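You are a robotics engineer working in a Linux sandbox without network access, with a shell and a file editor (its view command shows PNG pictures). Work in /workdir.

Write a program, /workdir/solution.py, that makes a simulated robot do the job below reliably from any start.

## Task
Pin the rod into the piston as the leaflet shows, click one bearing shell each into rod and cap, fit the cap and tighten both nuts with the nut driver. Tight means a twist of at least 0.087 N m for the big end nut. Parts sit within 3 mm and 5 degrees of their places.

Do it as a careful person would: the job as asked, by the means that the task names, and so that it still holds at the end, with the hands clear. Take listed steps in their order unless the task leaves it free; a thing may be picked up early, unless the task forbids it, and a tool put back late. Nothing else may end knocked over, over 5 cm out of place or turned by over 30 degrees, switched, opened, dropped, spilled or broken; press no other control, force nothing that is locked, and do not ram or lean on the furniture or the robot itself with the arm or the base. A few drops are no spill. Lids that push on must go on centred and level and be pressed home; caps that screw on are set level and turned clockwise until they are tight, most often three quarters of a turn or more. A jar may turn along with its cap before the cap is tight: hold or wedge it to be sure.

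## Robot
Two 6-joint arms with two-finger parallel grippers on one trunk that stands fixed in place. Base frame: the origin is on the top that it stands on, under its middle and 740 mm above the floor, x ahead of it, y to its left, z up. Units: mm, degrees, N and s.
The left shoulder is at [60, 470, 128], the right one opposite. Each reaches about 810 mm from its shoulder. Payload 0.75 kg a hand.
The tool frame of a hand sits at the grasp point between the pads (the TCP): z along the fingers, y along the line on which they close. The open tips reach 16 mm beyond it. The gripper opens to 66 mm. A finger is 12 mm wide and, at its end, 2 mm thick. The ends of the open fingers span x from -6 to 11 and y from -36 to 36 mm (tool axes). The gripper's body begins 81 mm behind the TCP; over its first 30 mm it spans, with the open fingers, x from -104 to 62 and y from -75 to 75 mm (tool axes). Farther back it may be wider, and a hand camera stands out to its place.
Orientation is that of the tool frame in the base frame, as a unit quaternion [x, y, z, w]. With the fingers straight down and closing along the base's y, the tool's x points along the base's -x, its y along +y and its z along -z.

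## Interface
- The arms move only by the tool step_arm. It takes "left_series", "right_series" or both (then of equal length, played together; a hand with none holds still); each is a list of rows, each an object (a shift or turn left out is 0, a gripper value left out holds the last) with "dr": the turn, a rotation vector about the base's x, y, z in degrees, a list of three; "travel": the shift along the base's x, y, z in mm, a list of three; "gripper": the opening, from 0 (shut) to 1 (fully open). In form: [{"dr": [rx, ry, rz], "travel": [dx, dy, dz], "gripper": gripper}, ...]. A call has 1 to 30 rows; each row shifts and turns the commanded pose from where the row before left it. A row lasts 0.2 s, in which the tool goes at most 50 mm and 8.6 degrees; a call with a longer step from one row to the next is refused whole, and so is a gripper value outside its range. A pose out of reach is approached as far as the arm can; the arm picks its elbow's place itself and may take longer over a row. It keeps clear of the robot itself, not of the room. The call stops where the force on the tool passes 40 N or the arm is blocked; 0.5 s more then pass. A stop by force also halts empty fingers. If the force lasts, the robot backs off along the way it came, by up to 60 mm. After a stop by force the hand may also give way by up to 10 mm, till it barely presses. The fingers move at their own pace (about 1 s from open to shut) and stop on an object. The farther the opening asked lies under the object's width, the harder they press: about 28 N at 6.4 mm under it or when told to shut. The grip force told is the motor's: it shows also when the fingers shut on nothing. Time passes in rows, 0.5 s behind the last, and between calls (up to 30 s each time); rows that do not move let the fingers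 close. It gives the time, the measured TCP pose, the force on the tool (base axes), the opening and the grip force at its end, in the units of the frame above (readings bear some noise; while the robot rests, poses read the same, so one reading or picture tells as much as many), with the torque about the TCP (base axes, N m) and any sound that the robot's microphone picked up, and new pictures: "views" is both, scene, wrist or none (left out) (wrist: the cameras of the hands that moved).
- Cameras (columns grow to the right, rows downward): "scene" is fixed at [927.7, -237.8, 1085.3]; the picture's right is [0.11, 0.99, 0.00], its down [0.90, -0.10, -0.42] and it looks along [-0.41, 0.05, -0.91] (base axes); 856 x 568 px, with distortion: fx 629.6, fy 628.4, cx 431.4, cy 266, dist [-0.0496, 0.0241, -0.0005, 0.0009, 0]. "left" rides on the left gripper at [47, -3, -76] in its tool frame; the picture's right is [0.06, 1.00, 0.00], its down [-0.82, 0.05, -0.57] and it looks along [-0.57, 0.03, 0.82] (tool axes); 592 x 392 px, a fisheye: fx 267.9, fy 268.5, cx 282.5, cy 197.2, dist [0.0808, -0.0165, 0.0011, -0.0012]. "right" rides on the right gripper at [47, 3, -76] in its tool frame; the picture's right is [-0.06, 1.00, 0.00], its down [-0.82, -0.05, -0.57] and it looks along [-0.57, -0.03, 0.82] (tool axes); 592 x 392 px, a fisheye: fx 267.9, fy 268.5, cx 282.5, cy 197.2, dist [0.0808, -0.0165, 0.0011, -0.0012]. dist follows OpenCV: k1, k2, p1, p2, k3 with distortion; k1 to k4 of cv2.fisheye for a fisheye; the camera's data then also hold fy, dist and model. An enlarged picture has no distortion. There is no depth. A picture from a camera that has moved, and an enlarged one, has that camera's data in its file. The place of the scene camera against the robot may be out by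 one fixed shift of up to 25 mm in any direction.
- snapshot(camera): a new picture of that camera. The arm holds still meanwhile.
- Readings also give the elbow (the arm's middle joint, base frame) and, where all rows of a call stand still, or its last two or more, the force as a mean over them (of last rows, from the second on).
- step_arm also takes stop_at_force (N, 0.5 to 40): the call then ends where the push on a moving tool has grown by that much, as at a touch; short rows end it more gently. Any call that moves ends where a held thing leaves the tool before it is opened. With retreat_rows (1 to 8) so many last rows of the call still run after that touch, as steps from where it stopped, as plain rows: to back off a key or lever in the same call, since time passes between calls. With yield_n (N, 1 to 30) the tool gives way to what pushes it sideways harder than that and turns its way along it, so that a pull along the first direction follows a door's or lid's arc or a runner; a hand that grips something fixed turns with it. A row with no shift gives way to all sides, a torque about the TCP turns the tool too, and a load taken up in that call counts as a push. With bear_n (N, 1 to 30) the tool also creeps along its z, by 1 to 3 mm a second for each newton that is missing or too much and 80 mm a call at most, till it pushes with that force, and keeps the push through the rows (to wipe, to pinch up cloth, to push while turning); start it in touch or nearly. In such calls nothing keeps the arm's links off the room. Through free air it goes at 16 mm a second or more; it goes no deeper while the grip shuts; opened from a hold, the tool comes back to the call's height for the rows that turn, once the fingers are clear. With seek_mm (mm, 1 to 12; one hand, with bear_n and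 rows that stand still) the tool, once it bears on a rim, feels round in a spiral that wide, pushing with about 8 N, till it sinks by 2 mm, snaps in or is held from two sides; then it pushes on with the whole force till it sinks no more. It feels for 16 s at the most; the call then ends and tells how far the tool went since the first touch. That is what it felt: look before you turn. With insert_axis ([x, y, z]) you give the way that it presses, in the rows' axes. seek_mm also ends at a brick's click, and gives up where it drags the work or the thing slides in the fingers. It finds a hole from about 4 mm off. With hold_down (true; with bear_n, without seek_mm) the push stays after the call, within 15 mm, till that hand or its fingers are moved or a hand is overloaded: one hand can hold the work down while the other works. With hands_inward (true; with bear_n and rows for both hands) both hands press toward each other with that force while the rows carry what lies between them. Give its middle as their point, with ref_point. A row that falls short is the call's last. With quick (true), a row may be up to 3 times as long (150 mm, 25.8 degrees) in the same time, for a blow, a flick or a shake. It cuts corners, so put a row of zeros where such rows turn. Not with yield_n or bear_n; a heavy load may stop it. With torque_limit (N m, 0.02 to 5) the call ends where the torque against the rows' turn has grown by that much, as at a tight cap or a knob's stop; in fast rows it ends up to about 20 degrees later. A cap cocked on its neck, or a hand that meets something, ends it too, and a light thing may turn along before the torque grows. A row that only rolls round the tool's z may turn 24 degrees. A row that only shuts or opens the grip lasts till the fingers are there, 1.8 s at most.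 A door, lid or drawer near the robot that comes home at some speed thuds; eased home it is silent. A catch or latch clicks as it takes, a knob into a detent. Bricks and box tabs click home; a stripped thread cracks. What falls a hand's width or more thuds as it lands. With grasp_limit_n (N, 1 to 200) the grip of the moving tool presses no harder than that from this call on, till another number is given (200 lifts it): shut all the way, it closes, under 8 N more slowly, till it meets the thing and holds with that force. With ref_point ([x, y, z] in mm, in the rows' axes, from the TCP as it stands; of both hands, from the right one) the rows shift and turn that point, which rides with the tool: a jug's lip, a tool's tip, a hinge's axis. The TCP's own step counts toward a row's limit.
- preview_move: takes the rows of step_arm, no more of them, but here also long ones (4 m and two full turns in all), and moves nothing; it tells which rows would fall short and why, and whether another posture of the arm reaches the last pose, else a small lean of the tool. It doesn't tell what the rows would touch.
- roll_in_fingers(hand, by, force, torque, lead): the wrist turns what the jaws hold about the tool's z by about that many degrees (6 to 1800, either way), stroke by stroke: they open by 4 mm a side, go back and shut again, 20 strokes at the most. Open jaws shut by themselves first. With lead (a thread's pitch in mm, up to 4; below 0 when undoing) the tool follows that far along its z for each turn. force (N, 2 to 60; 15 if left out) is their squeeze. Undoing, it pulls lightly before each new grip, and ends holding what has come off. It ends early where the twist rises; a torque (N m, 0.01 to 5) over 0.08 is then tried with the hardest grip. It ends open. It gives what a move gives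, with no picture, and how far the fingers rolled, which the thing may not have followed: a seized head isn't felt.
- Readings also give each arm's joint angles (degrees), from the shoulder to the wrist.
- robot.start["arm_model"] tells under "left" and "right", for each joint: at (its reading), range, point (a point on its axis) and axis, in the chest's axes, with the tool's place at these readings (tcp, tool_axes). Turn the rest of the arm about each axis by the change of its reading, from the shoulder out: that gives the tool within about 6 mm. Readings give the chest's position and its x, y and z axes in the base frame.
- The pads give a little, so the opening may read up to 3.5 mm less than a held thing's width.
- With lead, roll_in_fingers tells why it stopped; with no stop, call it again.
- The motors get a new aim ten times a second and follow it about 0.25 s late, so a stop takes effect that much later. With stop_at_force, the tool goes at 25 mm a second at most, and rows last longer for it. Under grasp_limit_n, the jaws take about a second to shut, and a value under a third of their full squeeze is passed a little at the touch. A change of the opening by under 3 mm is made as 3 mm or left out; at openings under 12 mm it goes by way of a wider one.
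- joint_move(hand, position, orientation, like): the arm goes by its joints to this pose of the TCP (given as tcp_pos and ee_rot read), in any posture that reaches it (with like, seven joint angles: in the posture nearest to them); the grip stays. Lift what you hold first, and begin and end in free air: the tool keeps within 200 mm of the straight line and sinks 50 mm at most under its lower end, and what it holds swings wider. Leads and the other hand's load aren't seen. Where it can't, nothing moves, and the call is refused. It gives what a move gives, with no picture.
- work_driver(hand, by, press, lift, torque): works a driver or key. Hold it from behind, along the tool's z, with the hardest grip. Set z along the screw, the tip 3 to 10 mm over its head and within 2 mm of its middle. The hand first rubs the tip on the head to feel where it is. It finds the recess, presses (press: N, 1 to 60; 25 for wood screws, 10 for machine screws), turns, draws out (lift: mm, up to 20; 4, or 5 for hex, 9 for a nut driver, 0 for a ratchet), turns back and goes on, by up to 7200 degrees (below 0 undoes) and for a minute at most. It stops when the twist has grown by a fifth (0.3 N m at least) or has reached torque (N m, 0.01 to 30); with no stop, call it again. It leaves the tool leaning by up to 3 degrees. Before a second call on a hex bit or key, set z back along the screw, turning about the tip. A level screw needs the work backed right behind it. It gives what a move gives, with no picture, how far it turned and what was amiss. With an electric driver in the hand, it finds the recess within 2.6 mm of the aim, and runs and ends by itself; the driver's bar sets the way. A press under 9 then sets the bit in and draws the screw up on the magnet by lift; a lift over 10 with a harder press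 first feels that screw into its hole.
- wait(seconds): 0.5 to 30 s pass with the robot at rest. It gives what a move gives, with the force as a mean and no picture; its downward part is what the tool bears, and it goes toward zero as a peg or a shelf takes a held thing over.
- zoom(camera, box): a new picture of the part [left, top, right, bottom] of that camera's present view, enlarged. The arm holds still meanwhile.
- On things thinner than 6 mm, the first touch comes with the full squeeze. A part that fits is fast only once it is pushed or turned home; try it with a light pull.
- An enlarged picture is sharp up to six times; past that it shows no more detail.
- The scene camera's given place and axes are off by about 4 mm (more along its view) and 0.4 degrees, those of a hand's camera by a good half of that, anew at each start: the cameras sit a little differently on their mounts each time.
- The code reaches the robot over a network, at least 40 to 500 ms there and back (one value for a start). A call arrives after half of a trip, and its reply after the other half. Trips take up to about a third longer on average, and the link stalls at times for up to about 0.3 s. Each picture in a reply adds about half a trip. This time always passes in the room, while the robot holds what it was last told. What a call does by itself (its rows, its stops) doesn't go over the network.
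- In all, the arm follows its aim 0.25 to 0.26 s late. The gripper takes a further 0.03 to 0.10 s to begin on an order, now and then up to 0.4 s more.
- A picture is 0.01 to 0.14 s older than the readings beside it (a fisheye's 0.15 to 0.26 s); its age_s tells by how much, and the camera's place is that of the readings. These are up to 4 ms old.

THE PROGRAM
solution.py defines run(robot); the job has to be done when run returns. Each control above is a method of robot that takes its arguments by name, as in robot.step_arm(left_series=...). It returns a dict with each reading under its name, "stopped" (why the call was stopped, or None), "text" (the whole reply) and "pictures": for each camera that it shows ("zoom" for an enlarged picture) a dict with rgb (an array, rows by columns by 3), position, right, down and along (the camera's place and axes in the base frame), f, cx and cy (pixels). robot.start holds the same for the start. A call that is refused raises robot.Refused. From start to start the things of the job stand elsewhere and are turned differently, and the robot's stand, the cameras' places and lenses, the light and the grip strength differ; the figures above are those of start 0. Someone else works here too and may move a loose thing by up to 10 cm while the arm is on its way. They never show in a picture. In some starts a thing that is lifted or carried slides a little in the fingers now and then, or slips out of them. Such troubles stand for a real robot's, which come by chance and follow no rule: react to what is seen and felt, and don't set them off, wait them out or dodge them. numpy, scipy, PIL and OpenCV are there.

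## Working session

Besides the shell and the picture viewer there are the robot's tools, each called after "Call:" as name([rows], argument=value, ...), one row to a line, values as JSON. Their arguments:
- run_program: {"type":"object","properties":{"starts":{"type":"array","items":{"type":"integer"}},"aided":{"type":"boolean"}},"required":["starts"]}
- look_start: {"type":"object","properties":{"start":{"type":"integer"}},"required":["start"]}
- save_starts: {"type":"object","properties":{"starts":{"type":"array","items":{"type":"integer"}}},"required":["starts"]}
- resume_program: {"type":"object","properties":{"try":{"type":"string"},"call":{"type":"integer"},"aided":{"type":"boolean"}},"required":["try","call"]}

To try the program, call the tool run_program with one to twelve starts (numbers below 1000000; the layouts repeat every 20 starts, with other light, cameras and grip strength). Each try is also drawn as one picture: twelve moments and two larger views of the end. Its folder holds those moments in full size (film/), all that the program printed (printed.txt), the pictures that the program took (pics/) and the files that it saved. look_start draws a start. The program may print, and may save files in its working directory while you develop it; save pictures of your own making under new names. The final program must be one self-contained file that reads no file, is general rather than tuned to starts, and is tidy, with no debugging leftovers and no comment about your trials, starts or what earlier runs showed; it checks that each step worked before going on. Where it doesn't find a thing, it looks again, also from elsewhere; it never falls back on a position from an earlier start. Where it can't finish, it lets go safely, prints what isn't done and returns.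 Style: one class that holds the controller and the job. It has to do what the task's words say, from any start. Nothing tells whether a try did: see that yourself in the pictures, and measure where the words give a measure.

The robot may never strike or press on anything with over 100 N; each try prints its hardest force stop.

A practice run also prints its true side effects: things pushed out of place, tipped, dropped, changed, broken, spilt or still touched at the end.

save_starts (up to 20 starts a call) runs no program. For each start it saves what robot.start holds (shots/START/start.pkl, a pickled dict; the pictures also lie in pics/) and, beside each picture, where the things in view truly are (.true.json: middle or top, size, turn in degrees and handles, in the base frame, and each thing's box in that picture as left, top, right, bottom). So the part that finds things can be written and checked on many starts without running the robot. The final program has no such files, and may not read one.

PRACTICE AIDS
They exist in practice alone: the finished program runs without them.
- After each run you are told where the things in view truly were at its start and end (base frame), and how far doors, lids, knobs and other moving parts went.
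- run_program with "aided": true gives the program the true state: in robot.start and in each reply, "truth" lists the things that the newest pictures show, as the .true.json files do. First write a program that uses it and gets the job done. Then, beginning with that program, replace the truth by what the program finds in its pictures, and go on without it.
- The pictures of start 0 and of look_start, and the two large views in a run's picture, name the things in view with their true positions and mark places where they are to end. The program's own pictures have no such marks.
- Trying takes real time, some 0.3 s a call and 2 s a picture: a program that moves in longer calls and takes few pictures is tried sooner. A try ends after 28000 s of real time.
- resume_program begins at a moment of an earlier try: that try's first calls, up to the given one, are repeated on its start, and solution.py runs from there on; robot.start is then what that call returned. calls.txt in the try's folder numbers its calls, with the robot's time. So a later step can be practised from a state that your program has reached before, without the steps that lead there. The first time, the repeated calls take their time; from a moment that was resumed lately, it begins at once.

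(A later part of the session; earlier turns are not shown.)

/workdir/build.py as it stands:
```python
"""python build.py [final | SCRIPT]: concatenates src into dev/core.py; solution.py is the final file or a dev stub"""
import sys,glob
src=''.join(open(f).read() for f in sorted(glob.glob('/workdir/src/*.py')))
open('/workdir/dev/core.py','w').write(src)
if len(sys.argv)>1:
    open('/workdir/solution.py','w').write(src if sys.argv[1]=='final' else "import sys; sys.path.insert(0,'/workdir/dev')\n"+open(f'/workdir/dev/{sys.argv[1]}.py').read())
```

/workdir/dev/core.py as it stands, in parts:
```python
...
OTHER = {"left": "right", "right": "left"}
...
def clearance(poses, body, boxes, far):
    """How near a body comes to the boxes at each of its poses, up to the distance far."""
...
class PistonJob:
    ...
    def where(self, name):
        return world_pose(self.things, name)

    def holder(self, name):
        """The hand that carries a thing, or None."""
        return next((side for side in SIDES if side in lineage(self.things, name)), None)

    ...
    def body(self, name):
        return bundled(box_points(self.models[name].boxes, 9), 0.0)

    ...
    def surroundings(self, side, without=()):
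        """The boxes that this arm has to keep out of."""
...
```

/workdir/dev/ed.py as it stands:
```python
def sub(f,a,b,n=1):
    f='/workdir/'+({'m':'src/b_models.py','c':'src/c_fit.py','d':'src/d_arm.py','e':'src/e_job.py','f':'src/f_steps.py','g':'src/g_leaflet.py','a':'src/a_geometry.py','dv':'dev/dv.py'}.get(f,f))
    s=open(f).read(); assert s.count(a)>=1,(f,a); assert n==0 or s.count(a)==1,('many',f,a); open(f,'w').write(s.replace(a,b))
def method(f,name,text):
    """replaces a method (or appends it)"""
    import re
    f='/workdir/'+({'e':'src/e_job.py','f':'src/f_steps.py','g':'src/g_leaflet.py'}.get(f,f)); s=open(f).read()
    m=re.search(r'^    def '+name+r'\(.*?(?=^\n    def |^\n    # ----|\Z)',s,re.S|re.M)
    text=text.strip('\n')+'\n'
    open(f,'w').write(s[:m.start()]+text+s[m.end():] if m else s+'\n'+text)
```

```bash
cd /workdir; cat src/f_steps.py
```

```text
    # ------------------------------------------------------------ taking and handing on

    def grip_costs(self, side, name, grip, places, way):
        """How awkward each grip is with the thing at each of the places, and shifted along its way from there."""
        poses = (np.array(places)[:, None] @ grip.poses).reshape(-1, 4, 4)
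        cost = np.tile(grip.costs, len(places))
        for T, gap, want, weight in ((poses, grip.gap, 3, 1), (backed(poses, 40), grip.gap, 7, 0.6),
                                     *((pose(shift) @ poses, grip.width, 5, 0.6) for shift in way)):
            near = cost < 60
            cost[near] += weight * self.strain(side, T[near], round(gap), [name], want)
            cost[~near] += 20
        return cost.reshape(len(places), -1)

    def grasp(self, side, name, grip, T, sink=0):
        """Comes up to a thing, looks at it and shuts the fingers on it, after they have sunk by so much onto the ground.

        T is the tool's pose in the thing's frame.
        """
        self.travel(side, backed(self.where(name) @ T, 40), gap=grip.gap)
        if not self.holder(name):
            self.orient(side)
        self.expect(name, self.look([side], [name]) or self.look([side, "scene"], [name]))
        self.arms[side].grip = grip
        self.move(side, backed(self.where(name) @ T, 16))
        self.look([side], [name])
        goal = self.where(name) @ T
        if grip.gap - grip.width < 10:
            self.settle(side, backed(goal, 11), goal[:3, 2], 0.8)
            self.move(side, backed(goal, 6))
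        reached = self.settle(side, goal, goal[:3, 2], 0.8) < 3
        if sink:
            self.move(side, pose(-sink * Z) @ goal, 0 * Z)
        if not reached or not max(grip.width - 4.3, 0.45 * grip.width) < self.fingers(side, 0) < grip.width + 2:
            self.arms[side].snags.append(self.posture(side, goal))
            self.unsettle(name, spread(1.5, 2))
            raise Unfinished(f"the fingers missed the {name}")
        pads = pose(PAD - grip.depth * Z)
        slip = twist_of(inv(goal @ pads) @ self.things[side].pose @ pads) * [1, 0, 1, 0.5, 1, 0]
        held = inv(T @ pads @ pose(*slip.reshape(2, 3)) @ inv(pads))
        self.put(name, held, between_pads(held), side)
        self.reweigh(side)

    def expect(self, name, seen):
        """Breaks a step off if a thing was not seen where it should be."""
        if not seen:
            self.miss_thing(name, "is not where it should be")

    def reweigh(self, side):
        """Notes that the arm will sag differently now that it has taken or left a thing."""
        arm = self.arms[side]
        arm.friction_doubt = arm.friction_doubt + FRICTION_DOUBT

    def loosened(self, name):
        """Notes that a held thing may have shifted between the pads."""
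        self.unsettle(name, between_pads(self.things[name].pose))

    def let_go(self, name, doubt, place=None, parent=None):
        """Lets go of a thing, which stays where it is or settles at a place on its new parent."""
        side = self.holder(name)
        if place is None:
            place = inv(self.where(parent)) @ self.where(name)
        self.put(name, place, doubt, parent)
        self.draw_back(side)

    def draw_back(self, side):
        """Opens the fingers and backs away along them."""
        self.bear(side)
        self.fingers(side, self.arms[side].grip.gap)
        self.arms[side].grip = None
        self.reweigh(side)
        self.move(side, backed(self.things[side].pose, 35))

    def tool_for(self, name, T):
        """The pose of the tool that brings a held thing to this pose."""
        return T @ inv(self.where(name)) @ self.things[self.holder(name)].pose

    def hand_over(self, name, aim):
        """Passes a thing in the air to the other hand, which takes it by a grip that suits the aim."""
        giver, dice, lean = self.holder(name), np.random.default_rng(0), self.handling[name].lean
        taker, grip, held = aim.side, aim.grip, inv(self.things[name].pose)
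        costs = aim.costs + clash(self.arms[giver].grip, held[None], grip, grip.poses)[0]
        first, tilt, second = dice.uniform(0, (360, lean, 360), (20000, 3)).T
        places = spin(2, first) @ spin(1, tilt) @ spin(2, second)
        places[:, :3, 3] = dice.uniform((300, -200, 140), (580, 200, 480), (len(places), 3))
        places = self.arms[giver].base @ places
        places = places[joint_room(self.posture(giver, places @ held)) > 5]
        room = clearance(places, self.body(name), self.surroundings(giver, [taker]), 40)
        own, choices = short_of(room, 40, 6) + places[:, 2, 3] / 100 + short_of(places[:, 0, 3], -130, 40), []
        for k in np.argsort(costs)[:30]:
            if choices and costs[k] + 4 > min(choice[0] for choice in choices):
                break
            ends = [(giver, places @ held), (taker, places @ grip.poses[k]), (taker, backed(places @ grip.poses[k], 40))]
            postures = np.array([self.posture(side, T) for side, T in ends])
            cost = short_of(joint_room(postures), 25, 10).sum(0) + self.effort(giver, ends[0][1], self.arms[giver].posture)
            cost += self.effort(taker, ends[1][1], aim.postures[k]) / 2 + own
            good = np.argsort(cost)[:150]
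            cost = costs[k] + cost[good] + sum(self.strain(side, T[good], 66, [name], 20) for side, T in ends)
            choices += [(c + self.crowding(taker, *postures[:, n]), k, places[n]) for c, n in sorted(zip(cost, good))[:10]]
        _, k, place = min(choices, key=lambda choice: choice[0])
        self.travel(giver, place @ held, margin=25)
        self.bear(giver)
        self.grasp(taker, name, grip, grip.poses[k])
        self.draw_back(giver)
        self.park(giver)
        self.expect(name, self.look([taker], [name]) or self.look([taker, "scene"], [name]))

    def crowding(self, side, others, *postures):
        """How near an arm in these postures comes to the other arm in its posture, the two hands apart."""
        arm, boxes = self.arms[side], self.arm_boxes(OTHER[side], others)
        room = np.minimum(arm_clearance(side, np.array(postures) + arm.offsets, arm.base, obstacles(boxes), 40),
                          clearance(self.true_pose(side, np.array(postures)), hand_body(66), obstacles(boxes[:2]), 40))
        return short_of(room, 40, 10).sum()

    def free_spots(self, name, rest):
        """Poses in which a held thing could be put down on the board, and how awkward each is."""
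        side, dice = self.holder(name), np.random.default_rng(0)
        held = only(self.arms[side].grip, inv(self.things[name].pose)[None], [0.0])
        spots = spin(2, dice.uniform(0, 360, 40000)) @ rest
        spots[:, :3, 3] += dice.uniform((-130, -300, BOARD_TOP), (70, 300, BOARD_TOP), (len(spots), 3))
        spots = spots[joint_room(self.posture(side, spots @ held.poses[0])) > 6]
        body = bundled(box_points(self.models[name].boxes, 18), 0.0)
        cost = short_of(clearance(spots, body, self.surroundings(side, (OTHER[side], "ground")), 20), 20, 4)
        spots, cost = spots[cost < 8][:1500], cost[cost < 8][:1500]
        cost += self.grip_costs(side, name, held, spots, [25 * Z])[:, 0]
        cost += self.effort(side, spots @ held.poses[0], self.arms[side].posture)
        good = np.argsort(cost)[:500]
        return spots[good], cost[good]

    def put_down(self, name, spot, rest):
        """Lowers a held thing onto the board and lets go of it."""
        side = self.holder(name)
        self.travel(side, self.tool_for(name, pose(25 * Z) @ spot))
        if name not in self.lost:
            self.look([side], [name])
        for height in (7, -1):
            self.advance(name, pose(height * Z) @ spot, -Z)
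        place = flattened(self.where(name) @ inv(rest)) @ pose(BOARD_TOP * Z) @ rest
        self.let_go(name, in_world(spread((1, 1, 0.3), (0.3, 0.3, 2)), spot), place)

    def lay_aside(self, name):
        """Puts a held thing on a free spot of the board, turned as it is."""
        rest = pose(turn=turn_of(self.where(name)))
        rest[2, 3] = -apply(rest, box_points(self.models[name].boxes, 999))[:, 2].min()
        spots = self.free_spots(name, rest)[0]
        self.check(len(spots), f"there is no place to lay the {name} down")
        self.put_down(name, spots[0], rest)

    def stand(self, name, rest, aims):
        """Puts a held thing on the board where it is easy to take again by the grip of one of the aims."""
        spots, cost = self.free_spots(name, rest)
        retaking = []
        for aim in aims:
            costs = aim.costs + grounded(aim.grip, rest)
            few = np.argsort(costs)[:8]
            grip = only(aim.grip, aim.grip.poses[few], aim.costs[few])
            retaking.append(self.grip_costs(aim.side, name, grip, spots, [25 * Z]) + (aim.side != self.holder(name))
                            + self.effort(aim.side, spots[:, None] @ grip.poses, aim.postures[few]))
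        cost += np.concatenate(retaking, 1).min(1)
        self.check(len(cost) and cost.min() < 90, f"there is no place to stand the {name}")
        self.put_down(name, spots[cost.argmin()], rest)

    def lift(self, name, way):
        """Lifts a thing that the fingers have just taken by these shifts, and sees how they hold it."""
        side = self.holder(name)
        start = self.things[side].pose
        self.move(side, pose(5 * unit(way[0])) @ start, 0 * Z)
        for shift in way:
            self.glide(side, pose(shift) @ start, 14)
        self.loosened(name)
        self.expect(name, self.look([side], [name]) or self.look([side, "scene"], [name]))

    def pull_free(self, name):
        """Lifts a held part gently off what it is in or on; one that is caught there is left there."""
        for _ in range(12):
            if clearance(self.where(name)[None], self.body(name), self.surroundings(self.holder(name), [OTHER[self.holder(name)]]), 8) >= 8:
                return
            if self.advance(name, pose(5 * Z) @ self.where(name), Z) > 3.7:
                self.let_go(name, spread(1, 1))
                return self.lost.add(name)

    def effort(self, side, poses, postures):
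        """How far an arm has to go from poses to postures, as a cost; a wrist that must swing round counts the most."""
        moves = self.posture(side, poses.reshape(-1, 4, 4)).reshape(*poses.shape[:-2], 6) - postures
        return np.linalg.norm(moves * LEVERS, axis=-1) / 500 + short_of(150, np.abs(moves).max(-1), 30)

    def endings(self, name, kinds, places, before):
        """Aims: for each hand and kind of grip, what it costs at least to bring a thing to one of the places, and how."""
        out = []
        for side, grip in kinds:
            costs = self.grip_costs(side, name, grip, places, before)
            best = costs.argmin(0)
            out.append(Record(side=side, grip=grip, costs=costs.min(0), best=best,
                              postures=self.posture(side, np.array(places)[best] @ grip.poses)))
        return out

    def regrips(self, name, side, grip, aims):
        """The ways from a hand's grip to the grips of the aims, by a rest on the board or from hand to hand."""
        rests = self.handling[name].rests
        for rest in rests:
            retaking = min((aim.costs + grounded(aim.grip, rest)).min() for aim in aims)
            yield Record(costs=grounded(grip, rest) + retaking + 12, go=functools.partial(self.stand, name, rest, aims))
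        for aim in aims:
            few = np.argsort(aim.costs)[:40]
            few = few[aim.costs[few] < LIMIT]
            if not rests and aim.side != side and len(few):
                yield Record(costs=(aim.costs[few] + clash(grip, grip.poses, aim.grip, aim.grip.poses[few])).min(1) + 7,
                             go=functools.partial(self.hand_over, name, aim))

    def relayed(self, name, aims):
        """Aims that are one change of grip away from the given ones."""
        out = []
        for side, grip in itertools.product(SIDES, self.handling[name].relays):
            ways = [way.costs for way in self.regrips(name, side, grip, aims)]
            if ways:
                out.append(Record(side=side, grip=grip, costs=grip.costs + np.min(ways, 0),
                                  postures=np.tile(PARKING[side], (len(grip.poses), 1))))
        return out

    def choose(self, name, lift, places, before):
        """The easiest way to get a thing to one of the places: which hand takes it how, and what comes next.

        The shifts of lift lead it off its place, those of before off the new one.
        """
        how, holder, here = self.handling[name], self.holder(name), self.where(name)
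        aims = self.endings(name, itertools.product(SIDES, how.finals), places, before)
        if holder:
            relays = [(holder, only(self.arms[holder].grip, inv(self.things[name].pose)[None], np.zeros(1)))]
            direct = self.endings(name, relays * relays[0][1].final, places, before)
        else:
            relays, direct = itertools.product(SIDES, how.relays), aims

        def taking(side, grip):
            return np.zeros(1) if holder else self.grip_costs(side, name, grip, [here], lift)[0]

        plans = [Record(side=aim.side, grip=aim.grip, go=None, best=aim.best, costs=aim.costs + taking(aim.side, aim.grip)
                        + self.effort(aim.side, here @ aim.grip.poses, aim.postures)) for aim in direct]
        starts = []
        for side, grip in relays:
            costs = taking(side, grip)
            few = np.argsort(costs)[:40]
            few = few[costs[few] < LIMIT]
            starts += [(side, only(grip, grip.poses[few], costs[few]))] * bool(len(few))
        for depth, enough in enumerate((7, 22)):
            if starts and not any(plan.costs.min() < enough for plan in plans):
                aims = self.relayed(name, aims) if depth else aims
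                plans += [Record(side=side, grip=grip, go=way.go, costs=grip.costs + way.costs)
                          for side, grip in starts for way in self.regrips(name, side, grip, aims) if aims]
        plan = min(plans, key=lambda plan: plan.costs.min(), default=None)
        return plan if plan and plan.costs.min() < LIMIT else None

    def fetch(self, name, lift, places, before):
        """Gets a thing into a hand that can bring it to one of the places; returns the hand and the place's number."""
        for _ in range(7):
            self.locate(name)
            if self.on_ground(name):
                lift = [25 * Z]
            plan = self.choose(name, lift, places, before)
            if self.eases(name, plan, places, before):
                continue
            self.check(plan, f"no hand can bring the {name} to its place")
            k = plan.costs.argmin()
            self.park(OTHER[plan.side])
            if not self.holder(name):
                self.grasp(plan.side, name, plan.grip, plan.grip.poses[k])
                self.lift(name, lift)
            if plan.go is None:
                return plan.side, plan.best[k]
            plan.go()
        raise Unfinished(f"the {name} does not come to lie right in a hand")

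    def eases(self, name, plan, places, before):
        """Moves a part for which there is no good plan, if that can be done with more ease; tells whether so."""
        limit = plan.costs.min() - 12 if plan else LIMIT
        if self.holder(name):
            if not plan:
                self.lay_aside(name)
            return not plan
        if name in NUTS:
            return self.on_ground(name) and limit > 14 and self.shift_nut(name, places, before, limit)
        return (not plan or self.on_ground(name) and limit > 20) and self.take_askew(name, limit - 8 * bool(plan))

    def on_ground(self, name):
        """Whether a part lies on the bare board or table."""
        corners = self.corners(name)
        return not self.holder(name) and not self.at_home(name) and corners[:, 2].min() < ground_at(corners.mean(0)) + 6

    def sift(self, side, name, gap, angles, poses_for, costs_of):
        """Improves random rows of angles for a grip in a tight place; returns the least cost, the hand and that row."""
        dice = np.random.default_rng(0)
        room = joint_room(self.posture(side, poses_for(angles)), JOINT_ENDS)
        angles = angles[np.argsort(room < 0, kind="stable")[:2500]]
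        for jitter in (6, 3, 1.5, 0):
            poses = poses_for(angles)
            cost = costs_of(angles) + sum(self.strain(side, T, gap, [name], 3, 400, JOINT_ENDS)
                                          for T in (pose(2 * Z) @ poses, backed(poses, 40)))
            angles = np.repeat(angles[np.argsort(cost)[:20]], 40, 0) + dice.normal(0, jitter, (800, 4)) * [1, 1, 1, 0]
        return cost.min(), side, angles[:1]

    def shift_nut(self, name, places, before, limit):
        """Moves a nut from a tight place to an open one, if a slanted grip costs less than the limit; tells whether so."""
        dice, here, middle, gap = np.random.default_rng(0), self.where(name), self.corners(name).mean(0), 17
        place = np.r_[middle[:2], ground_at(middle)]
        angles = np.c_[dice.uniform((0, 0, -28), (360, 62, 28), (40000, 3)), dice.choice((0, 180), 40000)]
        cost, side, angles = min(self.sift(side, name, gap, angles, functools.partial(slanted_poses, place, gap),
                                           lambda rows: short_of(15, np.abs(rows[:, 2]), 5)) for side in SIDES)
        if cost < limit:
            self.park(OTHER[side])
            grip = Record(width=11.5, gap=gap, depth=1.5, final=False)
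            self.grasp(side, name, grip, inv(here) @ slanted_poses(place, gap, angles)[0], sink=2.5)
            self.lost.add(name)
            self.glide(side, backed(self.things[side].pose, 30), 8, 0 * Z)
            aims = self.endings(name, itertools.product(SIDES, self.handling[name].finals), places, before)
            self.stand(name, pose(-place) @ here, aims + self.relayed(name, aims))
        return cost < limit

    def skewed_grip(self, side, name, grip):
        """The cost of the best grip of a kind that is turned off its usual poses, the hand, the grip and its pose when shut."""
        dice, here, gap = np.random.default_rng(0), self.where(name), min(grip.gap + 12, 66)
        own = obstacles([(here, self.models[name].boxes)])

        def poses_for(angles):
            return skewed_poses(here @ grip.poses[angles[:, 3].astype(int)], grip.depth, angles)

        def costs_of(angles):
            poses = poses_for(angles)
            return (np.square(angles[:, :3] / (12, 45, 6)).sum(1) + short_of(clearance(poses, hand_body(gap), own, 3), 3, 0.8)
                    + self.strain(side, pose(25 * Z) @ poses, round(grip.width), [name], 3, 400, JOINT_ENDS))

        angles = np.c_[dice.normal(0, (20, 50, 6), (40000, 3)), dice.integers(len(grip.poses), size=40000)]
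        cost, side, angles = self.sift(side, name, gap, angles, poses_for, costs_of)
        grip, shut = Record(**dict(vars(grip), gap=gap, final=False)), inv(here) @ poses_for(angles * [0, 1, 0, 1])[0]
        return Record(cost=cost + grip.costs.min(), side=side, grip=grip, open=inv(here) @ poses_for(angles)[0], shut=shut)

    def take_askew(self, name, limit):
        """Takes a part with the fingers askew, so that it turns square to them as they shut, if that costs under the limit."""
        kinds = [grip for grip in self.handling[name].relays if grip.width > 5]
        best = min((self.skewed_grip(side, name, grip) for side in SIDES for grip in kinds), key=lambda choice: choice.cost)
        if best.cost < limit:
            self.park(OTHER[best.side])
            self.grasp(best.side, name, best.grip, best.open)
            self.put(name, inv(best.shut), between_pads(inv(best.shut), 2.5), best.side)
            self.lift(name, [25 * Z])
        return best.cost < limit

    def locate(self, name):
        """Finds a part that is not where it was, or whose place is known only roughly."""
        if name not in self.lost:
            return
        if self.holder(name) and not self.find_in_hand(name):
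            self.lay_aside(name)
        found = (self.holder(name) or name in self.things and not self.on_ground(name) and self.look_under(name)
                 or any(self.inspect(name, place) or name not in NUTS and self.inspect_leaning(name, place)
                        for place in apart(self.likely_places(name), 8)))
        self.check(found, f"the {name} is not to be found")
        self.lost.discard(name)

    def look_under(self, name):
        """Looks for a part where it was last, and in what it may have sunk into from there."""
        last, corners = self.where(name), self.corners(name)
        drops = np.arange(0, min(corners[:, 2].min(), 65), 5)
        corners = np.r_[corners + 12 * Z, corners - (drops[-1] + 10) * Z]
        side = self.look_over(corners.mean(0), 110)
        views = [self.view(camera, corners) for camera in (side, "scene") if camera]
        return self.rediscover(views, name, [pose(-drop * Z) @ last for drop in drops],
                               functools.partial(in_world, spread((1.5, 1.5, 2.5), 3)), least=0.68)

    def inspect(self, name, place):
        """Looks from close by for a part that lies near a place."""
        distance, reach, size = (80, 16, 30) if name in NUTS else (140, 85, 125)
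        place = np.r_[place[:2], ground_at(place)]
        box = place + box_points(np.array([(-size, size, -size, size, 0, size / 2)]), 999)
        cameras = filter(None, (self.look_over(place + 5 * Z, distance), "scene"))
        return any(self.search(self.view(camera, box), name, place, reach) for camera in cameras)

    def inspect_leaning(self, name, place):
        """Looks for a part that leans on something near a place: first from above, then for its depth from a hand."""
        for side in SIDES:
            self.park(side)
        place, last = np.r_[place[:2], ground_at(place)], self.where(name)
        box = place + box_points(np.array([(-130, 130, -130, 130, 0, 120)]), 999)
        guesses = self.guess_poses(self.view("scene", box), name, place)
        if not guesses:
            return False
        ray = unit(self.where("scene camera")[:3, 3] - place)
        self.put(name, pose(15 * ray) @ guesses[0], spread(1, 1))
        corners = np.r_[self.corners(name) - 35 * ray, self.corners(name) + 35 * ray]
        side = self.look_over(corners.mean(0), 150)
        views = [self.view(camera, corners) for camera in (side, "scene") if camera]
        self.put(name, last, spread(1, 1))
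        poses = [pose(shift * ray) @ T for T in guesses for shift in range(-24, 61, 12)]
        return bool(side) and self.rediscover(views, name, poses, functools.partial(in_world, spread(4.5, 5)), least=0.68)

    def likely_places(self, name):
        """Where a part may lie: under where it was, where the scene camera shows something, and then all over the table."""
        if name in self.things:
            yield self.corners(name).mean(0)
        for side in SIDES:
            self.park(side)
        view, others = self.view("scene"), [other for other in PARTS if other != name and other in self.things]
        if name in NUTS:
            yield from self.nut_spots(view, set(others) & set(NUTS))[:3]
        else:
            known = [*map(self.corners, others), *self.backdrop.parts]
            yield from [place for _, place in changed_spots(view.picture, self.backdrop.picture, self.where("scene camera"), known)[:4]]
        for y, x in itertools.product((-85, 85, -255, 255, -425, 425), (-40, 120, -200)):
            if name in NUTS:
                side = self.look_over(np.array([x, y, BOARD_TOP + 5]), 190)
                yield from self.nut_spots(self.view(side), set(others) & set(NUTS))[:2] if side else ()
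            else:
                yield np.array([x, y, 0])

    def sits(self, name, places, shift, turn):
        """Whether a part that no hand holds lies so near one of these places."""
        self.locate(name)
        return not self.holder(name) and self.near(name, places, shift, turn)

    def attach(self, name, parent):
        """Notes that a part which has been found by itself sits on another."""
        if self.things[name].parent != parent:
            self.put(name, inv(self.where(parent)) @ self.where(name), spread(0.5, 1), parent)

    def bring(self, name, T, way, points, tolerance=0.5):
        """Settles a held thing at a pose, so that these points of it lie true across the way."""
        return self.settle(self.holder(name), self.tool_for(name, T), way, tolerance, apply(self.things[name].pose, points))

    def advance(self, name, T, way, force=0):
        """Moves a held thing straight on to a pose; returns how far it stayed behind along the way."""
        self.move(self.holder(name), self.tool_for(name, T), force * way)
        return (T - self.where(name))[:3, 3] @ way

    def feed(self, name, places, way, forces):
        """Moves a held thing on through these poses, pushing harder where it sticks; tells whether it came through."""
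        forces = list(forces)
        for T in places:
            while self.advance(name, T, way, forces[0]) > 1.9:
                del forces[0]
                if not forces:
                    return False
        return True

    def handier(self, costs, poses):
        """The hand and the pose that cost least, given the costs of the poses for each hand; parks the other hand."""
        side = min(SIDES, key=lambda side: costs[side].min() + 2 * (norm(self.arms[side].posture - PARKING[side]) < 5))
        self.park(OTHER[side])
        return side, poses[costs[side].argmin()]

    def point_at(self, name, point, tilts):
        """Brings the shut fingertips of the handier arm over a point of a thing; returns the arm and its pose on the thing."""
        poses = pokes(apply(self.where(name), point), -Z, tilts, range(0, 360, 15)).poses
        side, T = self.handier({side: self.strain(side, pose(4 * Z) @ poses, 0, want=4)
                                + self.strain(side, pose(25 * Z) @ poses, 0, want=12) for side in SIDES}, poses)
        self.travel(side, pose(25 * Z) @ T, gap=0)
        return side, inv(self.where(name)) @ T
```

```bash
cd /workdir/dev; python - <<'E'
from ed import *
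sub('f','''        for _ in range(12):
            if clearance(self.where(name)[None], self.body(name), self.surroundings(self.holder(name), [OTHER[self.holder(name)]]), 8) >= 8:
                return
''','''        side = self.holder(name)
        for _ in range(12):
            if clearance(self.where(name)[None], self.body(name), self.surroundings(side, [OTHER[side]]), 8) >= 8:
                return
''')
E
cd /workdir; python build.py; python build.py full; cat solution.py; cat dev/dv.py; cd dev; time python dry.py 1-12 10 2>&1 | tail -30
```

```text
import sys; sys.path.insert(0,'/workdir/dev')
from dv import *
def run(robot):
    begin(robot).run()
"""dev wrapper: logging, checkpoints, overlays"""
import pickle, time, os, glob
from tools import *
from rec import Rec
import core
np.set_printoptions(precision=2,suppress=True,linewidth=200)
def describe(T):
    z=T[:3,2]; return 'tilt %.0f head %.0f'%(np.degrees(np.arccos(np.clip(-z[2],-1,1))),np.degrees(np.arctan2(z[1],z[0])))+' x '+str(T[:3,0])+' at '+str(T[:3,3].round(0))
class Dev(PistonJob):
    overlays=True; time_limit=2300
    def log(s,*a):
        with open('log.txt','a') as f: print(f'[{s.robot.n-1} t{getattr(s,"t",0):.0f}]',*a,file=f)
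    def take_in(s,r):
        s.t=r['t']; s.reply=r
        if s.t>s.time_limit: s.log('TIME LIMIT'); raise TimeoutError('dev time limit')
        for l in r.get('text','').split('\n'):
            if any(w in l for w in ('sound','click','thud','crack','heard')): s.log('SOUND',l,repr(r.get('heard')))
        if r.get('stopped'): s.log('STOP',r['stopped'])
        return super().take_in(r)
    def match(s,*a,**o):
        s.last_fit=super().match(*a,**o); return s.last_fit
    def draw(s,views,names,marks,f=None,tag=''):
        th={n:Record(**vars(t)) for n,t in s.things.items()}
        if f:
            for n in f.poses: th[n].pose=f.poses[n]
        for v in views:
            order=[*names,*marks]; order+=[n for n in th if th[n].shape is not None and n not in order]
            B=[(th[n].shape if n in (*names,*marks) else blind(th[n].shape),world_pose(th,n)) for n in order]
            im=np.concatenate([v.picture['rgb'],overlay(v.picture,world_pose(th,v.carrier),B,1,6)],1)
            Image.fromarray(im).save(f'look_{s.robot.n-1:04d}_{v.carrier.split()[0]}{tag}.jpg',quality=88)
    def recognise(s,views,names,marks=('board',),**o):
        t=time.process_time(); ok=super().recognise(views,names,marks,**o); f=s.last_fit
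        s.log('look',' '.join(v.carrier.split()[0] for v in views),'ok' if not ok and f.share>0.6 else 'FAIL',' '.join(f'{n}:{a:.2f}/{b}' for n,(a,b) in f.match.items()),f'{time.process_time()-t:.1f}s')
        for k,n in enumerate(f.poses):
            if n!='scene camera' and np.abs(f.twists[6*k:6*k+6]).max()>0.6: s.log('     ',n,f.twists[6*k:6*k+6])
        if s.overlays: s.draw(views,names,marks,f)
        return ok
    def rediscover(s,views,name,*a,**o):
        t=time.process_time(); b=s.things.get(name); ok=super().rediscover(views,name,*a,**o)
        s.log('rediscover',name,ok,twist_of(inv(b.pose)@s.things[name].pose) if ok and b else '',f'{time.process_time()-t:.1f}s')
        if s.overlays and s.things.get(name): s.draw(views,[name],('board',),None,'_re')
        return ok
    def settle(s,side,goal,*a,**o):
        n=s.robot.n; m=super().settle(side,goal,*a,**o); s.log('settle',side,f'{m:.2f} in {s.robot.n-n}'); return m
    def fingers(s,side,gap,*a,**o):
        g=super().fingers(side,gap,*a,**o); s.log('fingers',side,gap,'->',g,'force',s.reply[side+'_gripper_force']); return g
    def move(s,side,goal,push=None):
        a=s.arms[side]; aim=s.posture(side,goal); moves=aim-a.posture
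        r=super().move(side,goal,push)
        if push is not None and np.any(push): s.log('   push',push,'miss',s.miss(side,goal,PAD),'at',apply(s.things[side].pose,PAD),'F',r[side+'_ft_force'])
        with open('moves.pkl','ab') as f: pickle.dump(dict(n=s.robot.n-1,side=side,aim=aim,moves=moves,push=push,cmd=posture_for(side,a.command),q=a.posture,bias=a.bias,play=a.play,held=[n for n in PARTS if n in s.things and s.holder(n)==side]),f)
        return r
    def choose(s,name,*a,**o):
        t=time.process_time(); c=super().choose(name,*a,**o)
        if c is None: s.log('choose',name,'NONE 0.0',f'{time.process_time()-t:.1f}s'); return c
        s.log('choose',name,c.side[0]+(c.go.func.__name__[0] if c.go else 'd'),round(float(c.costs.min()),1),c.grip.width,describe(s.where(name)@c.grip.poses[c.costs.argmin()]),f'{time.process_time()-t:.1f}s'); return c
    def advance(s,name,T,way,*a,**o):
        r=super().advance(name,T,way,*a,**o); s.log('advance',name,'to',T[:3,3],'short %.1f'%r,'off',twist_of(inv(T)@s.where(name))); return r
    def travel(s,side,goal,*a,**o):
        t=time.process_time(); n=s.robot.n; super().travel(side,goal,*a,**o); s.log('travel',side,describe(s.things[side].pose),f'{time.process_time()-t:.1f}s')
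    def save(s,tag):
        d={k:v for k,v in vars(s).items() if k not in('robot','reply','models','last_fit','handling')}
        pickle.dump(d,open(f'ck_{tag}.pkl','wb')); s.log('checkpoint',tag)
    done=0; stop_at=99
    def steps(s):
        for k,(text,step) in enumerate(super().steps()):
            if s.done<=k<s.stop_at: s.log('=== STEP',k,text); yield text,step
    def attempt(s,step,tries):
        def logged():
            try: return step()
            except Exception as e:
                import traceback; s.log('TROUBLE',repr(e),' < '.join(f'{f.name}:{f.lineno}' for f in traceback.extract_tb(e.__traceback__)[::-1][:5])); raise
        r=super().attempt(logged,tries)
        if not r and step!=s.withdraw: s.done+=1; s.save(f's{s.done}')
        return r
    def offset(s,name,T):
        o=super().offset(name,T)
        if norm(o[1])<15 and norm(o[0])<30: s.log('   offset',name,o.ravel())
        return o
    def rod_offset(s): o=super().rod_offset(); s.log('   rod offset',o); return o
    def stroke(s,side,centre,T,angle,*a):
        g=super().stroke(side,centre,T,angle,*a); s.log('stroke',angle,'gap',g); return g
    def widest_arc(s,*a):
        r=super().widest_arc(*a); s.log('arc',r[0],describe(r[1]),r[2]); return r
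    def follow_board(s):
        b=s.arms['left'].base; super().follow_board(); s.log('follow_board',twist_of(b@inv(s.arms['left'].base)))
    def inspect(s,name,place):
        s.log('inspect',name,np.round(place)); return super().inspect(name,place)
    def shift_nut(s,name,*a):
        s.log('shift',name,s.where(name)[:3,3]); r=super().shift_nut(name,*a); s.log('shifted',r,s.where(name)[:3,3]); return r
    def sift(s,side,name,gap,angles,poses_for,costs_of):
        t=time.process_time(); r=super().sift(side,name,gap,angles,poses_for,costs_of); T=poses_for(r[2])[0]; s.log('sift',name,side,gap,'%.1f'%r[0],r[2][0].round(),describe(T),s.posture(side,T).round(),f'{time.process_time()-t:.1f}s'); return r
    def locate(s,name):
        l=name in s.lost; super().locate(name)
        if l: s.log('located',name,twist_of(s.where(name)))
    def off(s,side,goal): return twist_of(inv(goal)@s.things[side].pose)
    def shot(s,camera,points=None,tag=''):
        v=s.view(camera,points); Image.fromarray(v.picture['rgb']).save(f'shot_{s.robot.n-1:04d}_{camera}{tag}.jpg',quality=90); return v
def begin(robot,ck=None):
    robot=Rec(robot); J=Dev(robot)
    if ck:
        d=pickle.load(open(ck,'rb')); vars(J).update(d)
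        robot.n=int([l for l in open(os.path.dirname(ck)+'/log.txt') if l.strip().endswith('checkpoint '+os.path.basename(ck)[3:-4])][0][1:].split()[0])+1
        for a in J.arms.values():
            if np.shape(getattr(a,'friction_doubt',0))!=(12,12): a.friction_doubt=FRICTION_DOUBT; a.bias=a.bias*0; a.play=a.play*0
        for n in J.things:
            if n in J.models: J.things[n].shape=J.models[n].shape
    return J
10 done 29s len 34.2 piston ls 21.8 | piston ld 9.2 | rod rh 14.9 | rod lh 7.9 | rod rd 2.4 | pin rh 9.4 | pin ld 3.3 | shell 2 rd 1.2 | shell 1 rh 7.4 | shell 1 ld 0.3 | cap lh 7.0 | cap rd 0.9 | nut 2 rs 14.3 | nut 2 rd 5.1 | nut 1 rs 14.2 | nut 1 rd 4.4 | driver ld 5.1 | driver rd 3.3 | driver rh 9.3 | driver ld 3.4
real	0m29.184s
user	0m27.781s
sys	0m1.584s
```

Call:
run_program(starts=[50,32,33,34,37,38,39,116], aided=false)

```text
start 50: the program ran to its end; ended at 1506 s after 1022 calls; force stops 0; side effects: none; picture: runs/065_start50/film.png
truly, at the start (base frame, mm): forged piston rod middle [485.0, -230.0, 100.0], turned 90.0 degrees; wrist pin middle [615.0, -220.0, 35.0], turned 90.0 degrees; big end cap middle [485.0, 90.0, 34.0], turned 90.0 degrees; bearing shell middle [615.0, -340.0, 35.0], turned 90.0 degrees; bearing shell middle [515.0, -340.0, 35.0], turned 90.0 degrees; big end nut middle [443.0, -163.0, 20.0], turned -26.0 degrees; big end nut middle [401.0, -96.0, 20.0], turned -37.0 degrees; piston leaflet middle [247.0, -86.0, 133.0], turned 91.0 degrees; piston parts board middle [535.0, -70.0, 81.0], turned 90.0 degrees; slipper piston middle [555.0, -70.0, 41.0], turned 90.0 degrees; stubby nut driver middle [575.0, 210.0, 64.0], turned 90.0 degrees
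truly, at the end (base frame, mm): forged piston rod middle [555.0, -70.0, 113.0], turned -90.0 degrees; big end cap middle [555.0, -71.0, 180.0], turned 90.0 degrees; bearing shell middle [555.0, -71.0, 177.0], turned 89.0 degrees; bearing shell middle [555.0, -71.0, 154.0], turned 90.0 degrees; big end nut middle [555.0, -103.0, 193.0], turned 22.0 degrees; big end nut middle [556.0, -41.0, 194.0], turned 21.0 degrees; piston leaflet middle [247.0, -86.0, 133.0], turned 91.0 degrees; stubby nut driver middle [574.0, 210.0, 64.0], turned -75.0 degrees
The rod is pinned into the piston, both shells and the cap are in, and both nuts are tight.

start 32: the program ran to its end; ended at 1739 s after 999 calls; force stops 0; side effects: none; picture: runs/065_start32/film.png
truly, at the start (base frame, mm): forged piston rod middle [485.0, -130.0, 100.0], turned 90.0 degrees; wrist pin middle [615.0, -120.0, 35.0], turned 90.0 degrees; big end cap middle [485.0, 190.0, 34.0], turned 90.0 degrees; bearing shell middle [615.0, -240.0, 35.0], turned 90.0 degrees; bearing shell middle [515.0, -240.0, 35.0], turned 90.0 degrees; big end nut middle [472.0, 110.0, 20.0], turned -58.0 degrees; big end nut middle [432.0, -44.0, 20.0], turned -137.0 degrees; mailer leaflet middle [233.0, -860.0, 173.0], turned 90.0 degrees; piston leaflet middle [219.0, 8.0, 133.0], turned 92.0 degrees; cylinder head leaflet middle [27.0, -860.0, 173.0], turned 90.0 degrees; piston parts board middle [535.0, 30.0, 81.0], turned 90.0 degrees; slipper piston middle [555.0, 30.0, 41.0], turned 90.0 degrees; stubby nut driver middle [575.0, 310.0, 64.0], turned 90.0 degrees
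truly, at the end (base frame, mm): forged piston rod middle [556.0, 29.0, 113.0], turned 90.0 degrees; wrist pin middle [556.0, 29.0, 46.0], turned -90.0 degrees; big end cap middle [556.0, 29.0, 180.0], turned -89.0 degrees; bearing shell middle [556.0, 29.0, 177.0], turned -89.0 degrees; bearing shell middle [556.0, 29.0, 154.0], turned 90.0 degrees; big end nut middle [556.0, 60.0, 194.0], turned 6.0 degrees; stubby nut driver middle [553.0, -3.0, 250.0], turned -98.0 degrees; piston leaflet middle [218.0, 7.0, 133.0], turned 92.0 degrees
Trouble: the driver is not where it should be.
Trouble: no hand can bring the driver to its place.
Trouble: no hand can bring the driver to its place.
Trouble: no hand can bring the driver to its place.
Trouble: no hand can bring the driver to its place.
Trouble: no hand can bring the driver to its place.
Trouble: no hand can bring the driver to its place.
Trouble: no hand can bring the driver to its place.
Not done: tightening the nut 1, putting the driver back.

start 33: the program ran to its end; ended at 1549 s after 996 calls; force stops 0; side effects: none; picture: runs/065_start33/film.png
truly, at the start (base frame, mm): forged piston rod middle [485.0, -130.0, 100.0], turned 90.0 degrees; wrist pin middle [615.0, -120.0, 35.0], turned 90.0 degrees; big end cap middle [485.0, 190.0, 34.0], turned 90.0 degrees; bearing shell middle [615.0, -240.0, 35.0], turned 90.0 degrees; bearing shell middle [515.0, -240.0, 35.0], turned 90.0 degrees; big end nut middle [393.0, 117.0, 20.0], turned -2.0 degrees; big end nut middle [454.0, 106.0, 20.0], turned -135.0 degrees; mailer leaflet middle [233.0, -860.0, 173.0], turned 90.0 degrees; piston leaflet middle [217.0, 35.0, 133.0], turned 89.0 degrees; cylinder head leaflet middle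 [27.0, -860.0, 173.0], turned 90.0 degrees; piston parts board middle [535.0, 30.0, 81.0], turned 90.0 degrees; slipper piston middle [555.0, 30.0, 41.0], turned 90.0 degrees; stubby nut driver middle [575.0, 310.0, 64.0], turned 90.0 degrees
truly, at the end (base frame, mm): forged piston rod middle [555.0, 30.0, 113.0], turned 89.0 degrees; big end cap middle [556.0, 30.0, 180.0], turned 90.0 degrees; bearing shell middle [556.0, 30.0, 177.0], turned 90.0 degrees; bearing shell middle [555.0, 30.0, 154.0], turned 89.0 degrees; big end nut middle [556.0, 61.0, 194.0], turned 56.0 degrees; big end nut middle [555.0, -1.0, 194.0], turned -93.0 degrees; stubby nut driver middle [575.0, 310.0, 64.0], turned 94.0 degrees; piston leaflet middle [217.0, 35.0, 133.0], turned 89.0 degrees
The rod is pinned into the piston, both shells and the cap are in, and both nuts are tight.

start 34: the program crashed; ended at 2304 s after 1315 calls; force stops 0; side effects: pr driver on the floor; picture: runs/065_start34/film.png
truly, at the start (base frame, mm): forged piston rod middle [485.0, -130.0, 100.0], turned 90.0 degrees; wrist pin middle [615.0, -120.0, 35.0], turned 90.0 degrees; big end cap middle [485.0, 190.0, 34.0], turned 90.0 degrees; bearing shell middle [615.0, -240.0, 35.0], turned 90.0 degrees; bearing shell middle [515.0, -240.0, 35.0], turned 90.0 degrees; big end nut middle [470.0, 260.0, 20.0], turned -13.0 degrees; big end nut middle [558.0, 222.0, 20.0], turned 73.0 degrees; piston leaflet middle [229.0, 100.0, 133.0], turned 98.0 degrees; stubby nut driver middle [575.0, 310.0, 64.0], turned 90.0 degrees; piston parts board middle [535.0, 30.0, 81.0], turned 90.0 degrees; slipper piston middle [555.0, 30.0, 41.0], turned 90.0 degrees
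truly, at the end (base frame, mm): forged piston rod middle [556.0, 29.0, 113.0], turned 89.0 degrees; wrist pin middle [556.0, 29.0, 46.0], turned 90.0 degrees; big end cap middle [556.0, 28.0, 180.0], turned -91.0 degrees; bearing shell middle [556.0, 28.0, 177.0], turned -91.0 degrees; bearing shell middle [556.0, 29.0, 154.0], turned 89.0 degrees; big end nut middle [556.0, 60.0, 194.0], turned -3.0 degrees; big end nut middle [555.0, -2.0, 198.0], turned -71.0 degrees; piston leaflet middle [229.0, 100.0, 133.0], turned 98.0 degrees
turn step()
                ~~~~^^
  File "/workdir/dev/core.py", line 2563, in tighten
    self.seat_driver(name, end)
    ~~~~~~~~~~~~~~~~^^^^^^^^^^^
  File "/workdir/dev/core.py", line 2531, in seat_driver
    side, k = self.fetch_driver(self.where(name) @ sockets)
              ~~~~~~~~~~~~~~~~~^^^^^^^^^^^^^^^^^^^^^^^^^^^^
  File "/workdir/dev/core.py", line 2524, in fetch_driver
    self.locate("driver")
    ~~~~~~~~~~~^^^^^^^^^^
  File "/workdir/dev/dv.py", line 94, in locate
    l=name in s.lost; super().locate(name)
                      ~~~~~~~~~~~~~~^^^^^^
  File "/workdir/dev/core.py", line 2153, in locate
    or any(self.inspect(name, place) or name not in NUTS and self.inspect_leaning(name, place)
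       ~~~^^^^^^^^^^^^^^^^^^^^^^^^^^^^^^^^^^^^^^^^^^^^^^^^^^^^^^^^^^^^^^^^^^^^^^^^^^^^^^^^^^^^
           for place in apart(self.likely_places(name), 8)))
           ^^^^^^^^^^^^^^^^^^^^^^^^^^^^^^^^^^^^^^^^^^^^^^^^
  File "/workdir/dev/core.py", line 2153, in <genexpr>
    or any(self.inspect(name, place) or name not in NUTS and self.inspect_leaning(name, place)
                                                             ~~~~~~~~~~~~~~~~~~~~^^^^^^^^^^^^^
  File "/workdir/dev/core.py", line 2179, in inspect_leaning
    self.park(side)
    ~~~~~~~~~^^^^^^
  File "/workdir/dev/core.py", line 1740, in park
    self.travel(side, PARKING[side], margin=30)
    ~~~~~~~~~~~^^^^^^^^^^^^^^^^^^^^^^^^^^^^^^^^
  File "/workdir/dev/dv.py", line 60, in travel
    t=time.process_time(); n=s.robot.n; super().travel(side,goal,*a,**o); s.log('travel',side,describe(s.things[side].pose),f'{time.process_time()-t:.1f}s')
                                        ~~~~~~~~~~~~~~^^^^^^^^^^^^^^^^^^
  File "/workdir/dev/core.py", line 1733, in travel
    stopped = self.follow(side, way, 30 if self.load(side) else 45, gaps={0: gap})["stopped"]
              ~~~~~~~~~~~^^^^^^^^^^^^^^^^^^^^^^^^^^^^^^^^^^^^^^^^^^^^^^^^^^^^^^^^^
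  File "/workdir/dev/core.py", line 1576, in follow
    return self.play(side, self.commands(side, way), **options)
           ~~~~~~~~~^^^^^^^^^^^^^^^^^^^^^^^^^^^^^^^^^^^^^^^^^^^
  File "/workdir/dev/core.py", line 1538, in play
    reply = self.take_in(self.robot.step_arm(**{side + "_series": list(part)}, **options))
  File "/workdir/dev/dv.py", line 15, in take_in
    if s.t>s.time_limit: s.log('TIME LIMIT'); raise TimeoutError('dev time limit')
                                              ^^^^^^^^^^^^^^^^^^^^^^^^^^^^^^^^^^^^
TimeoutError: dev time limit

start 37: the program crashed; ended at 2301 s after 1862 calls; force stops 0; side effects: none; picture: runs/065_start37/film.png
truly, at the start (base frame, mm): forged piston rod middle [485.0, -130.0, 100.0], turned 90.0 degrees; wrist pin middle [615.0, -120.0, 35.0], turned 90.0 degrees; big end cap middle [485.0, 190.0, 34.0], turned 90.0 degrees; bearing shell middle [615.0, -240.0, 35.0], turned 90.0 degrees; bearing shell middle [515.0, -240.0, 35.0], turned 90.0 degrees; big end nut middle [424.0, -21.0, 20.0], turned 90.0 degrees; big end nut middle [504.0, 275.0, 20.0], turned 10.0 degrees; piston leaflet middle [227.0, 94.0, 133.0], turned 100.0 degrees; mailer leaflet middle [233.0, -860.0, 173.0], turned 90.0 degrees; piston parts board middle [535.0, 30.0, 81.0], turned 90.0 degrees; slipper piston middle [555.0, 30.0, 41.0], turned 90.0 degrees; stubby nut driver middle [575.0, 310.0, 64.0], turned 90.0 degrees; cylinder head leaflet middle [27.0, -860.0, 173.0], turned 90.0 degrees
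truly, at the end (base frame, mm): forged piston rod middle [555.0, 29.0, 113.0], turned 89.0 degrees; wrist pin middle [555.0, 29.0, 46.0], turned 89.0 degrees; big end cap middle [556.0, 29.0, 180.0], turned -91.0 degrees; bearing shell middle [556.0, 29.0, 177.0], turned -92.0 degrees; bearing shell middle [555.0, 29.0, 154.0], turned 90.0 degrees; big end nut middle [556.0, 60.0, 194.0], turned 27.0 degrees; stubby nut driver middle [555.0, -2.0, 245.0], turned 87.0 degrees; slipper piston middle [556.0, 29.0, 41.0], turned -91.0 degrees; piston parts board middle [535.0, 30.0, 81.0], turned 90.0 degrees; piston leaflet middle [227.0, 94.0, 133.0], turned 100.0 degrees
Trouble: the shell 2 has moved.
Trouble: the shell 2 has moved.
Trouble: the driver does not go onto the nut 1.
Trouble: the driver does not go onto the nut 1.
Trouble: the driver does not go onto the nut 1.
Trouble: the driver does not go onto the nut 1.
Trouble: the driver does not go onto the nut 1.
Trouble: the driver does not go onto the nut 1.
Trouble: the driver does not go onto the nut 1.
Traceback (most recent call last):
  File "solution.py", line 4, in run
    begin(robot).run()
    ~~~~~~~~~~~~~~~~^^
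  File "/workdir/dev/core.py", line 2693, in run
    if self.attempt(step, 8):
       ~~~~~~~~~~~~^^^^^^^^^
  File "/workdir/dev/dv.py", line 73, in attempt
    r=super().attempt(logged,tries)
  File "/workdir/dev/core.py", line 2684, in attempt
    return step()
  File "/workdir/dev/dv.py", line 70, in logged
    try: return step()
                ~~~~^^
  File "/workdir/dev/core.py", line 2585, in tighten
    self.glide(side, centre() @ T)
    ~~~~~~~~~~^^^^^^^^^^^^^^^^^^^^
  File "/workdir/dev/core.py", line 1610, in glide
    self.move(side, start @ pose(*twist * (k + 1) / count), push)
    ~~~~~~~~~^^^^^^^^^^^^^^^^^^^^^^^^^^^^^^^^^^^^^^^^^^^^^^^^^^^^
  File "/workdir/dev/dv.py", line 49, in move
    r=super().move(side,goal,push)
  File "/workdir/dev/core.py", line 1598, in move
    reply = self.command(side, self.commands(side, aim[None])[0] + lead)
  File "/workdir/dev/core.py", line 1584, in command
    reply = self.take_in(self.robot.joint_move(hand=side, position=T[:3, 3].tolist(), like=like,
  File "/workdir/dev/dv.py", line 15, in take_in
    if s.t>s.time_limit: s.log('TIME LIMIT'); raise TimeoutError('dev time limit')
                                              ^^^^^^^^^^^^^^^^^^^^^^^^^^^^^^^^^^^^
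TimeoutError: dev time limit

start 38: the program ran to its end; ended at 1590 s after 991 calls; force stops 0; side effects: none; picture: runs/065_start38/film.png
truly, at the start (base frame, mm): forged piston rod middle [485.0, -130.0, 100.0], turned 90.0 degrees; wrist pin middle [615.0, -120.0, 35.0], turned 90.0 degrees; big end cap middle [485.0, 190.0, 34.0], turned 90.0 degrees; bearing shell middle [615.0, -240.0, 35.0], turned 90.0 degrees; bearing shell middle [515.0, -240.0, 35.0], turned 90.0 degrees; big end nut middle [557.0, 206.0, 20.0], turned -40.0 degrees; big end nut middle [507.0, 275.0, 20.0], turned 130.0 degrees; piston leaflet middle [212.0, 50.0, 133.0], turned 100.0 degrees; mailer leaflet middle [233.0, -860.0, 173.0], turned 90.0 degrees; piston parts board middle [535.0, 30.0, 81.0], turned 90.0 degrees; slipper piston middle [555.0, 30.0, 41.0], turned 90.0 degrees; stubby nut driver middle [575.0, 310.0, 64.0], turned 90.0 degrees; cylinder head leaflet middle [27.0, -860.0, 173.0], turned 90.0 degrees
truly, at the end (base frame, mm): forged piston rod middle [559.0, 27.0, 113.0], turned 89.0 degrees; big end cap middle [559.0, 29.0, 180.0], turned 89.0 degrees; bearing shell middle [559.0, 29.0, 177.0], turned 89.0 degrees; bearing shell middle [559.0, 28.0, 153.0], turned 89.0 degrees; big end nut middle [558.0, -2.0, 194.0], turned -95.0 degrees; big end nut middle [559.0, 60.0, 193.0], turned 180.0 degrees; stubby nut driver middle [580.0, 307.0, 64.0], turned 151.0 degrees; piston leaflet middle [212.0, 50.0, 133.0], turned 100.0 degrees
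Trouble: the piston slipped out of the fingers.
Trouble: the driver has moved.
The rod is pinned into the piston, both shells and the cap are in, and both nuts are tight.

start 39: the program ran to its end; ended at 1447 s after 973 calls; force stops 0; side effects: none; picture: runs/065_start39/film.png
truly, at the start (base frame, mm): forged piston rod middle [485.0, -130.0, 100.0], turned 90.0 degrees; wrist pin middle [615.0, -120.0, 35.0], turned 90.0 degrees; big end cap middle [485.0, 190.0, 34.0], turned 90.0 degrees; bearing shell middle [615.0, -240.0, 35.0], turned 90.0 degrees; bearing shell middle [515.0, -240.0, 35.0], turned 90.0 degrees; big end nut middle [570.0, 201.0, 20.0], turned -60.0 degrees; big end nut middle [431.0, -27.0, 20.0], turned -30.0 degrees; mailer leaflet middle [233.0, -860.0, 173.0], turned 90.0 degrees; piston leaflet middle [228.0, 9.0, 133.0], turned 98.0 degrees; cylinder head leaflet middle [27.0, -860.0, 173.0], turned 90.0 degrees; piston parts board middle [535.0, 30.0, 81.0], turned 90.0 degrees; slipper piston middle [555.0, 30.0, 41.0], turned 90.0 degrees; stubby nut driver middle [575.0, 310.0, 64.0], turned 90.0 degrees
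truly, at the end (base frame, mm): forged piston rod middle [556.0, 30.0, 113.0], turned 89.0 degrees; big end cap middle [556.0, 29.0, 180.0], turned -90.0 degrees; bearing shell middle [556.0, 29.0, 177.0], turned -89.0 degrees; bearing shell middle [556.0, 29.0, 154.0], turned 90.0 degrees; big end nut middle [556.0, 60.0, 194.0], turned -61.0 degrees; big end nut middle [555.0, -2.0, 194.0], turned -33.0 degrees; stubby nut driver middle [575.0, 310.0, 64.0], turned 91.0 degrees; piston leaflet middle [228.0, 9.0, 133.0], turned 98.0 degrees
The rod is pinned into the piston, both shells and the cap are in, and both nuts are tight.

start 116: the program ran to its end; ended at 847 s after 570 calls; force stops 0; side effects: none; picture: runs/065_start116/film.png
truly, at the start (base frame, mm): forged piston rod middle [435.0, -173.0, 100.0], turned 135.0 degrees; wrist pin middle [520.0, -74.0, 35.0], turned 135.0 degrees; big end cap middle [209.0, 53.0, 34.0], turned 135.0 degrees; bearing shell middle [605.0, -159.0, 35.0], turned 135.0 degrees; bearing shell middle [534.0, -230.0, 35.0], turned 135.0 degrees; big end nut middle [492.0, -69.0, 20.0], turned 151.0 degrees; big end nut middle [542.0, 12.0, 5.0], turned -102.0 degrees; piston leaflet middle [183.0, -277.0, 133.0], turned 138.0 degrees; stubby nut driver middle [187.0, 202.0, 64.0], turned 135.0 degrees; slipper piston middle [371.0, -11.0, 41.0], turned 135.0 degrees; piston parts board middle [357.0, -25.0, 81.0], turned 135.0 degrees
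truly, at the end (base frame, mm): forged piston rod middle [372.0, -10.0, 113.0], turned 135.0 degrees; wrist pin middle [371.0, -9.0, 46.0], turned -45.0 degrees; big end cap middle [209.0, 53.0, 34.0], turned 135.0 degrees; bearing shell middle [606.0, -160.0, 35.0], turned 135.0 degrees; bearing shell middle [373.0, -11.0, 154.0], turned -47.0 degrees; big end nut middle [492.0, -69.0, 20.0], turned 151.0 degrees; big end nut middle [542.0, 12.0, 5.0], turned -102.0 degrees; piston leaflet middle [183.0, -277.0, 133.0], turned 138.0 degrees; stubby nut driver middle [187.0, 201.0, 64.0], turned 135.0 degrees
Trouble: the shell 2 slipped out of the fingers.
Trouble: the shell 2 does not click into the rod.
Trouble: the shell 2 does not click into the rod.
Trouble: the shell 2 does not click into the rod.
Trouble: the shell 2 does not click into the rod.
Trouble: the shell 2 does not click into the rod.
Trouble: the shell 2 does not click into the rod.
Trouble: the shell 2 does not click into the rod.
Not done: clicking a shell into the rod, clicking a shell into the cap, fitting the cap, starting the nut 2, starting the nut 1, tightening the nut 2, tightening the nut 1, putting the driver back.
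```

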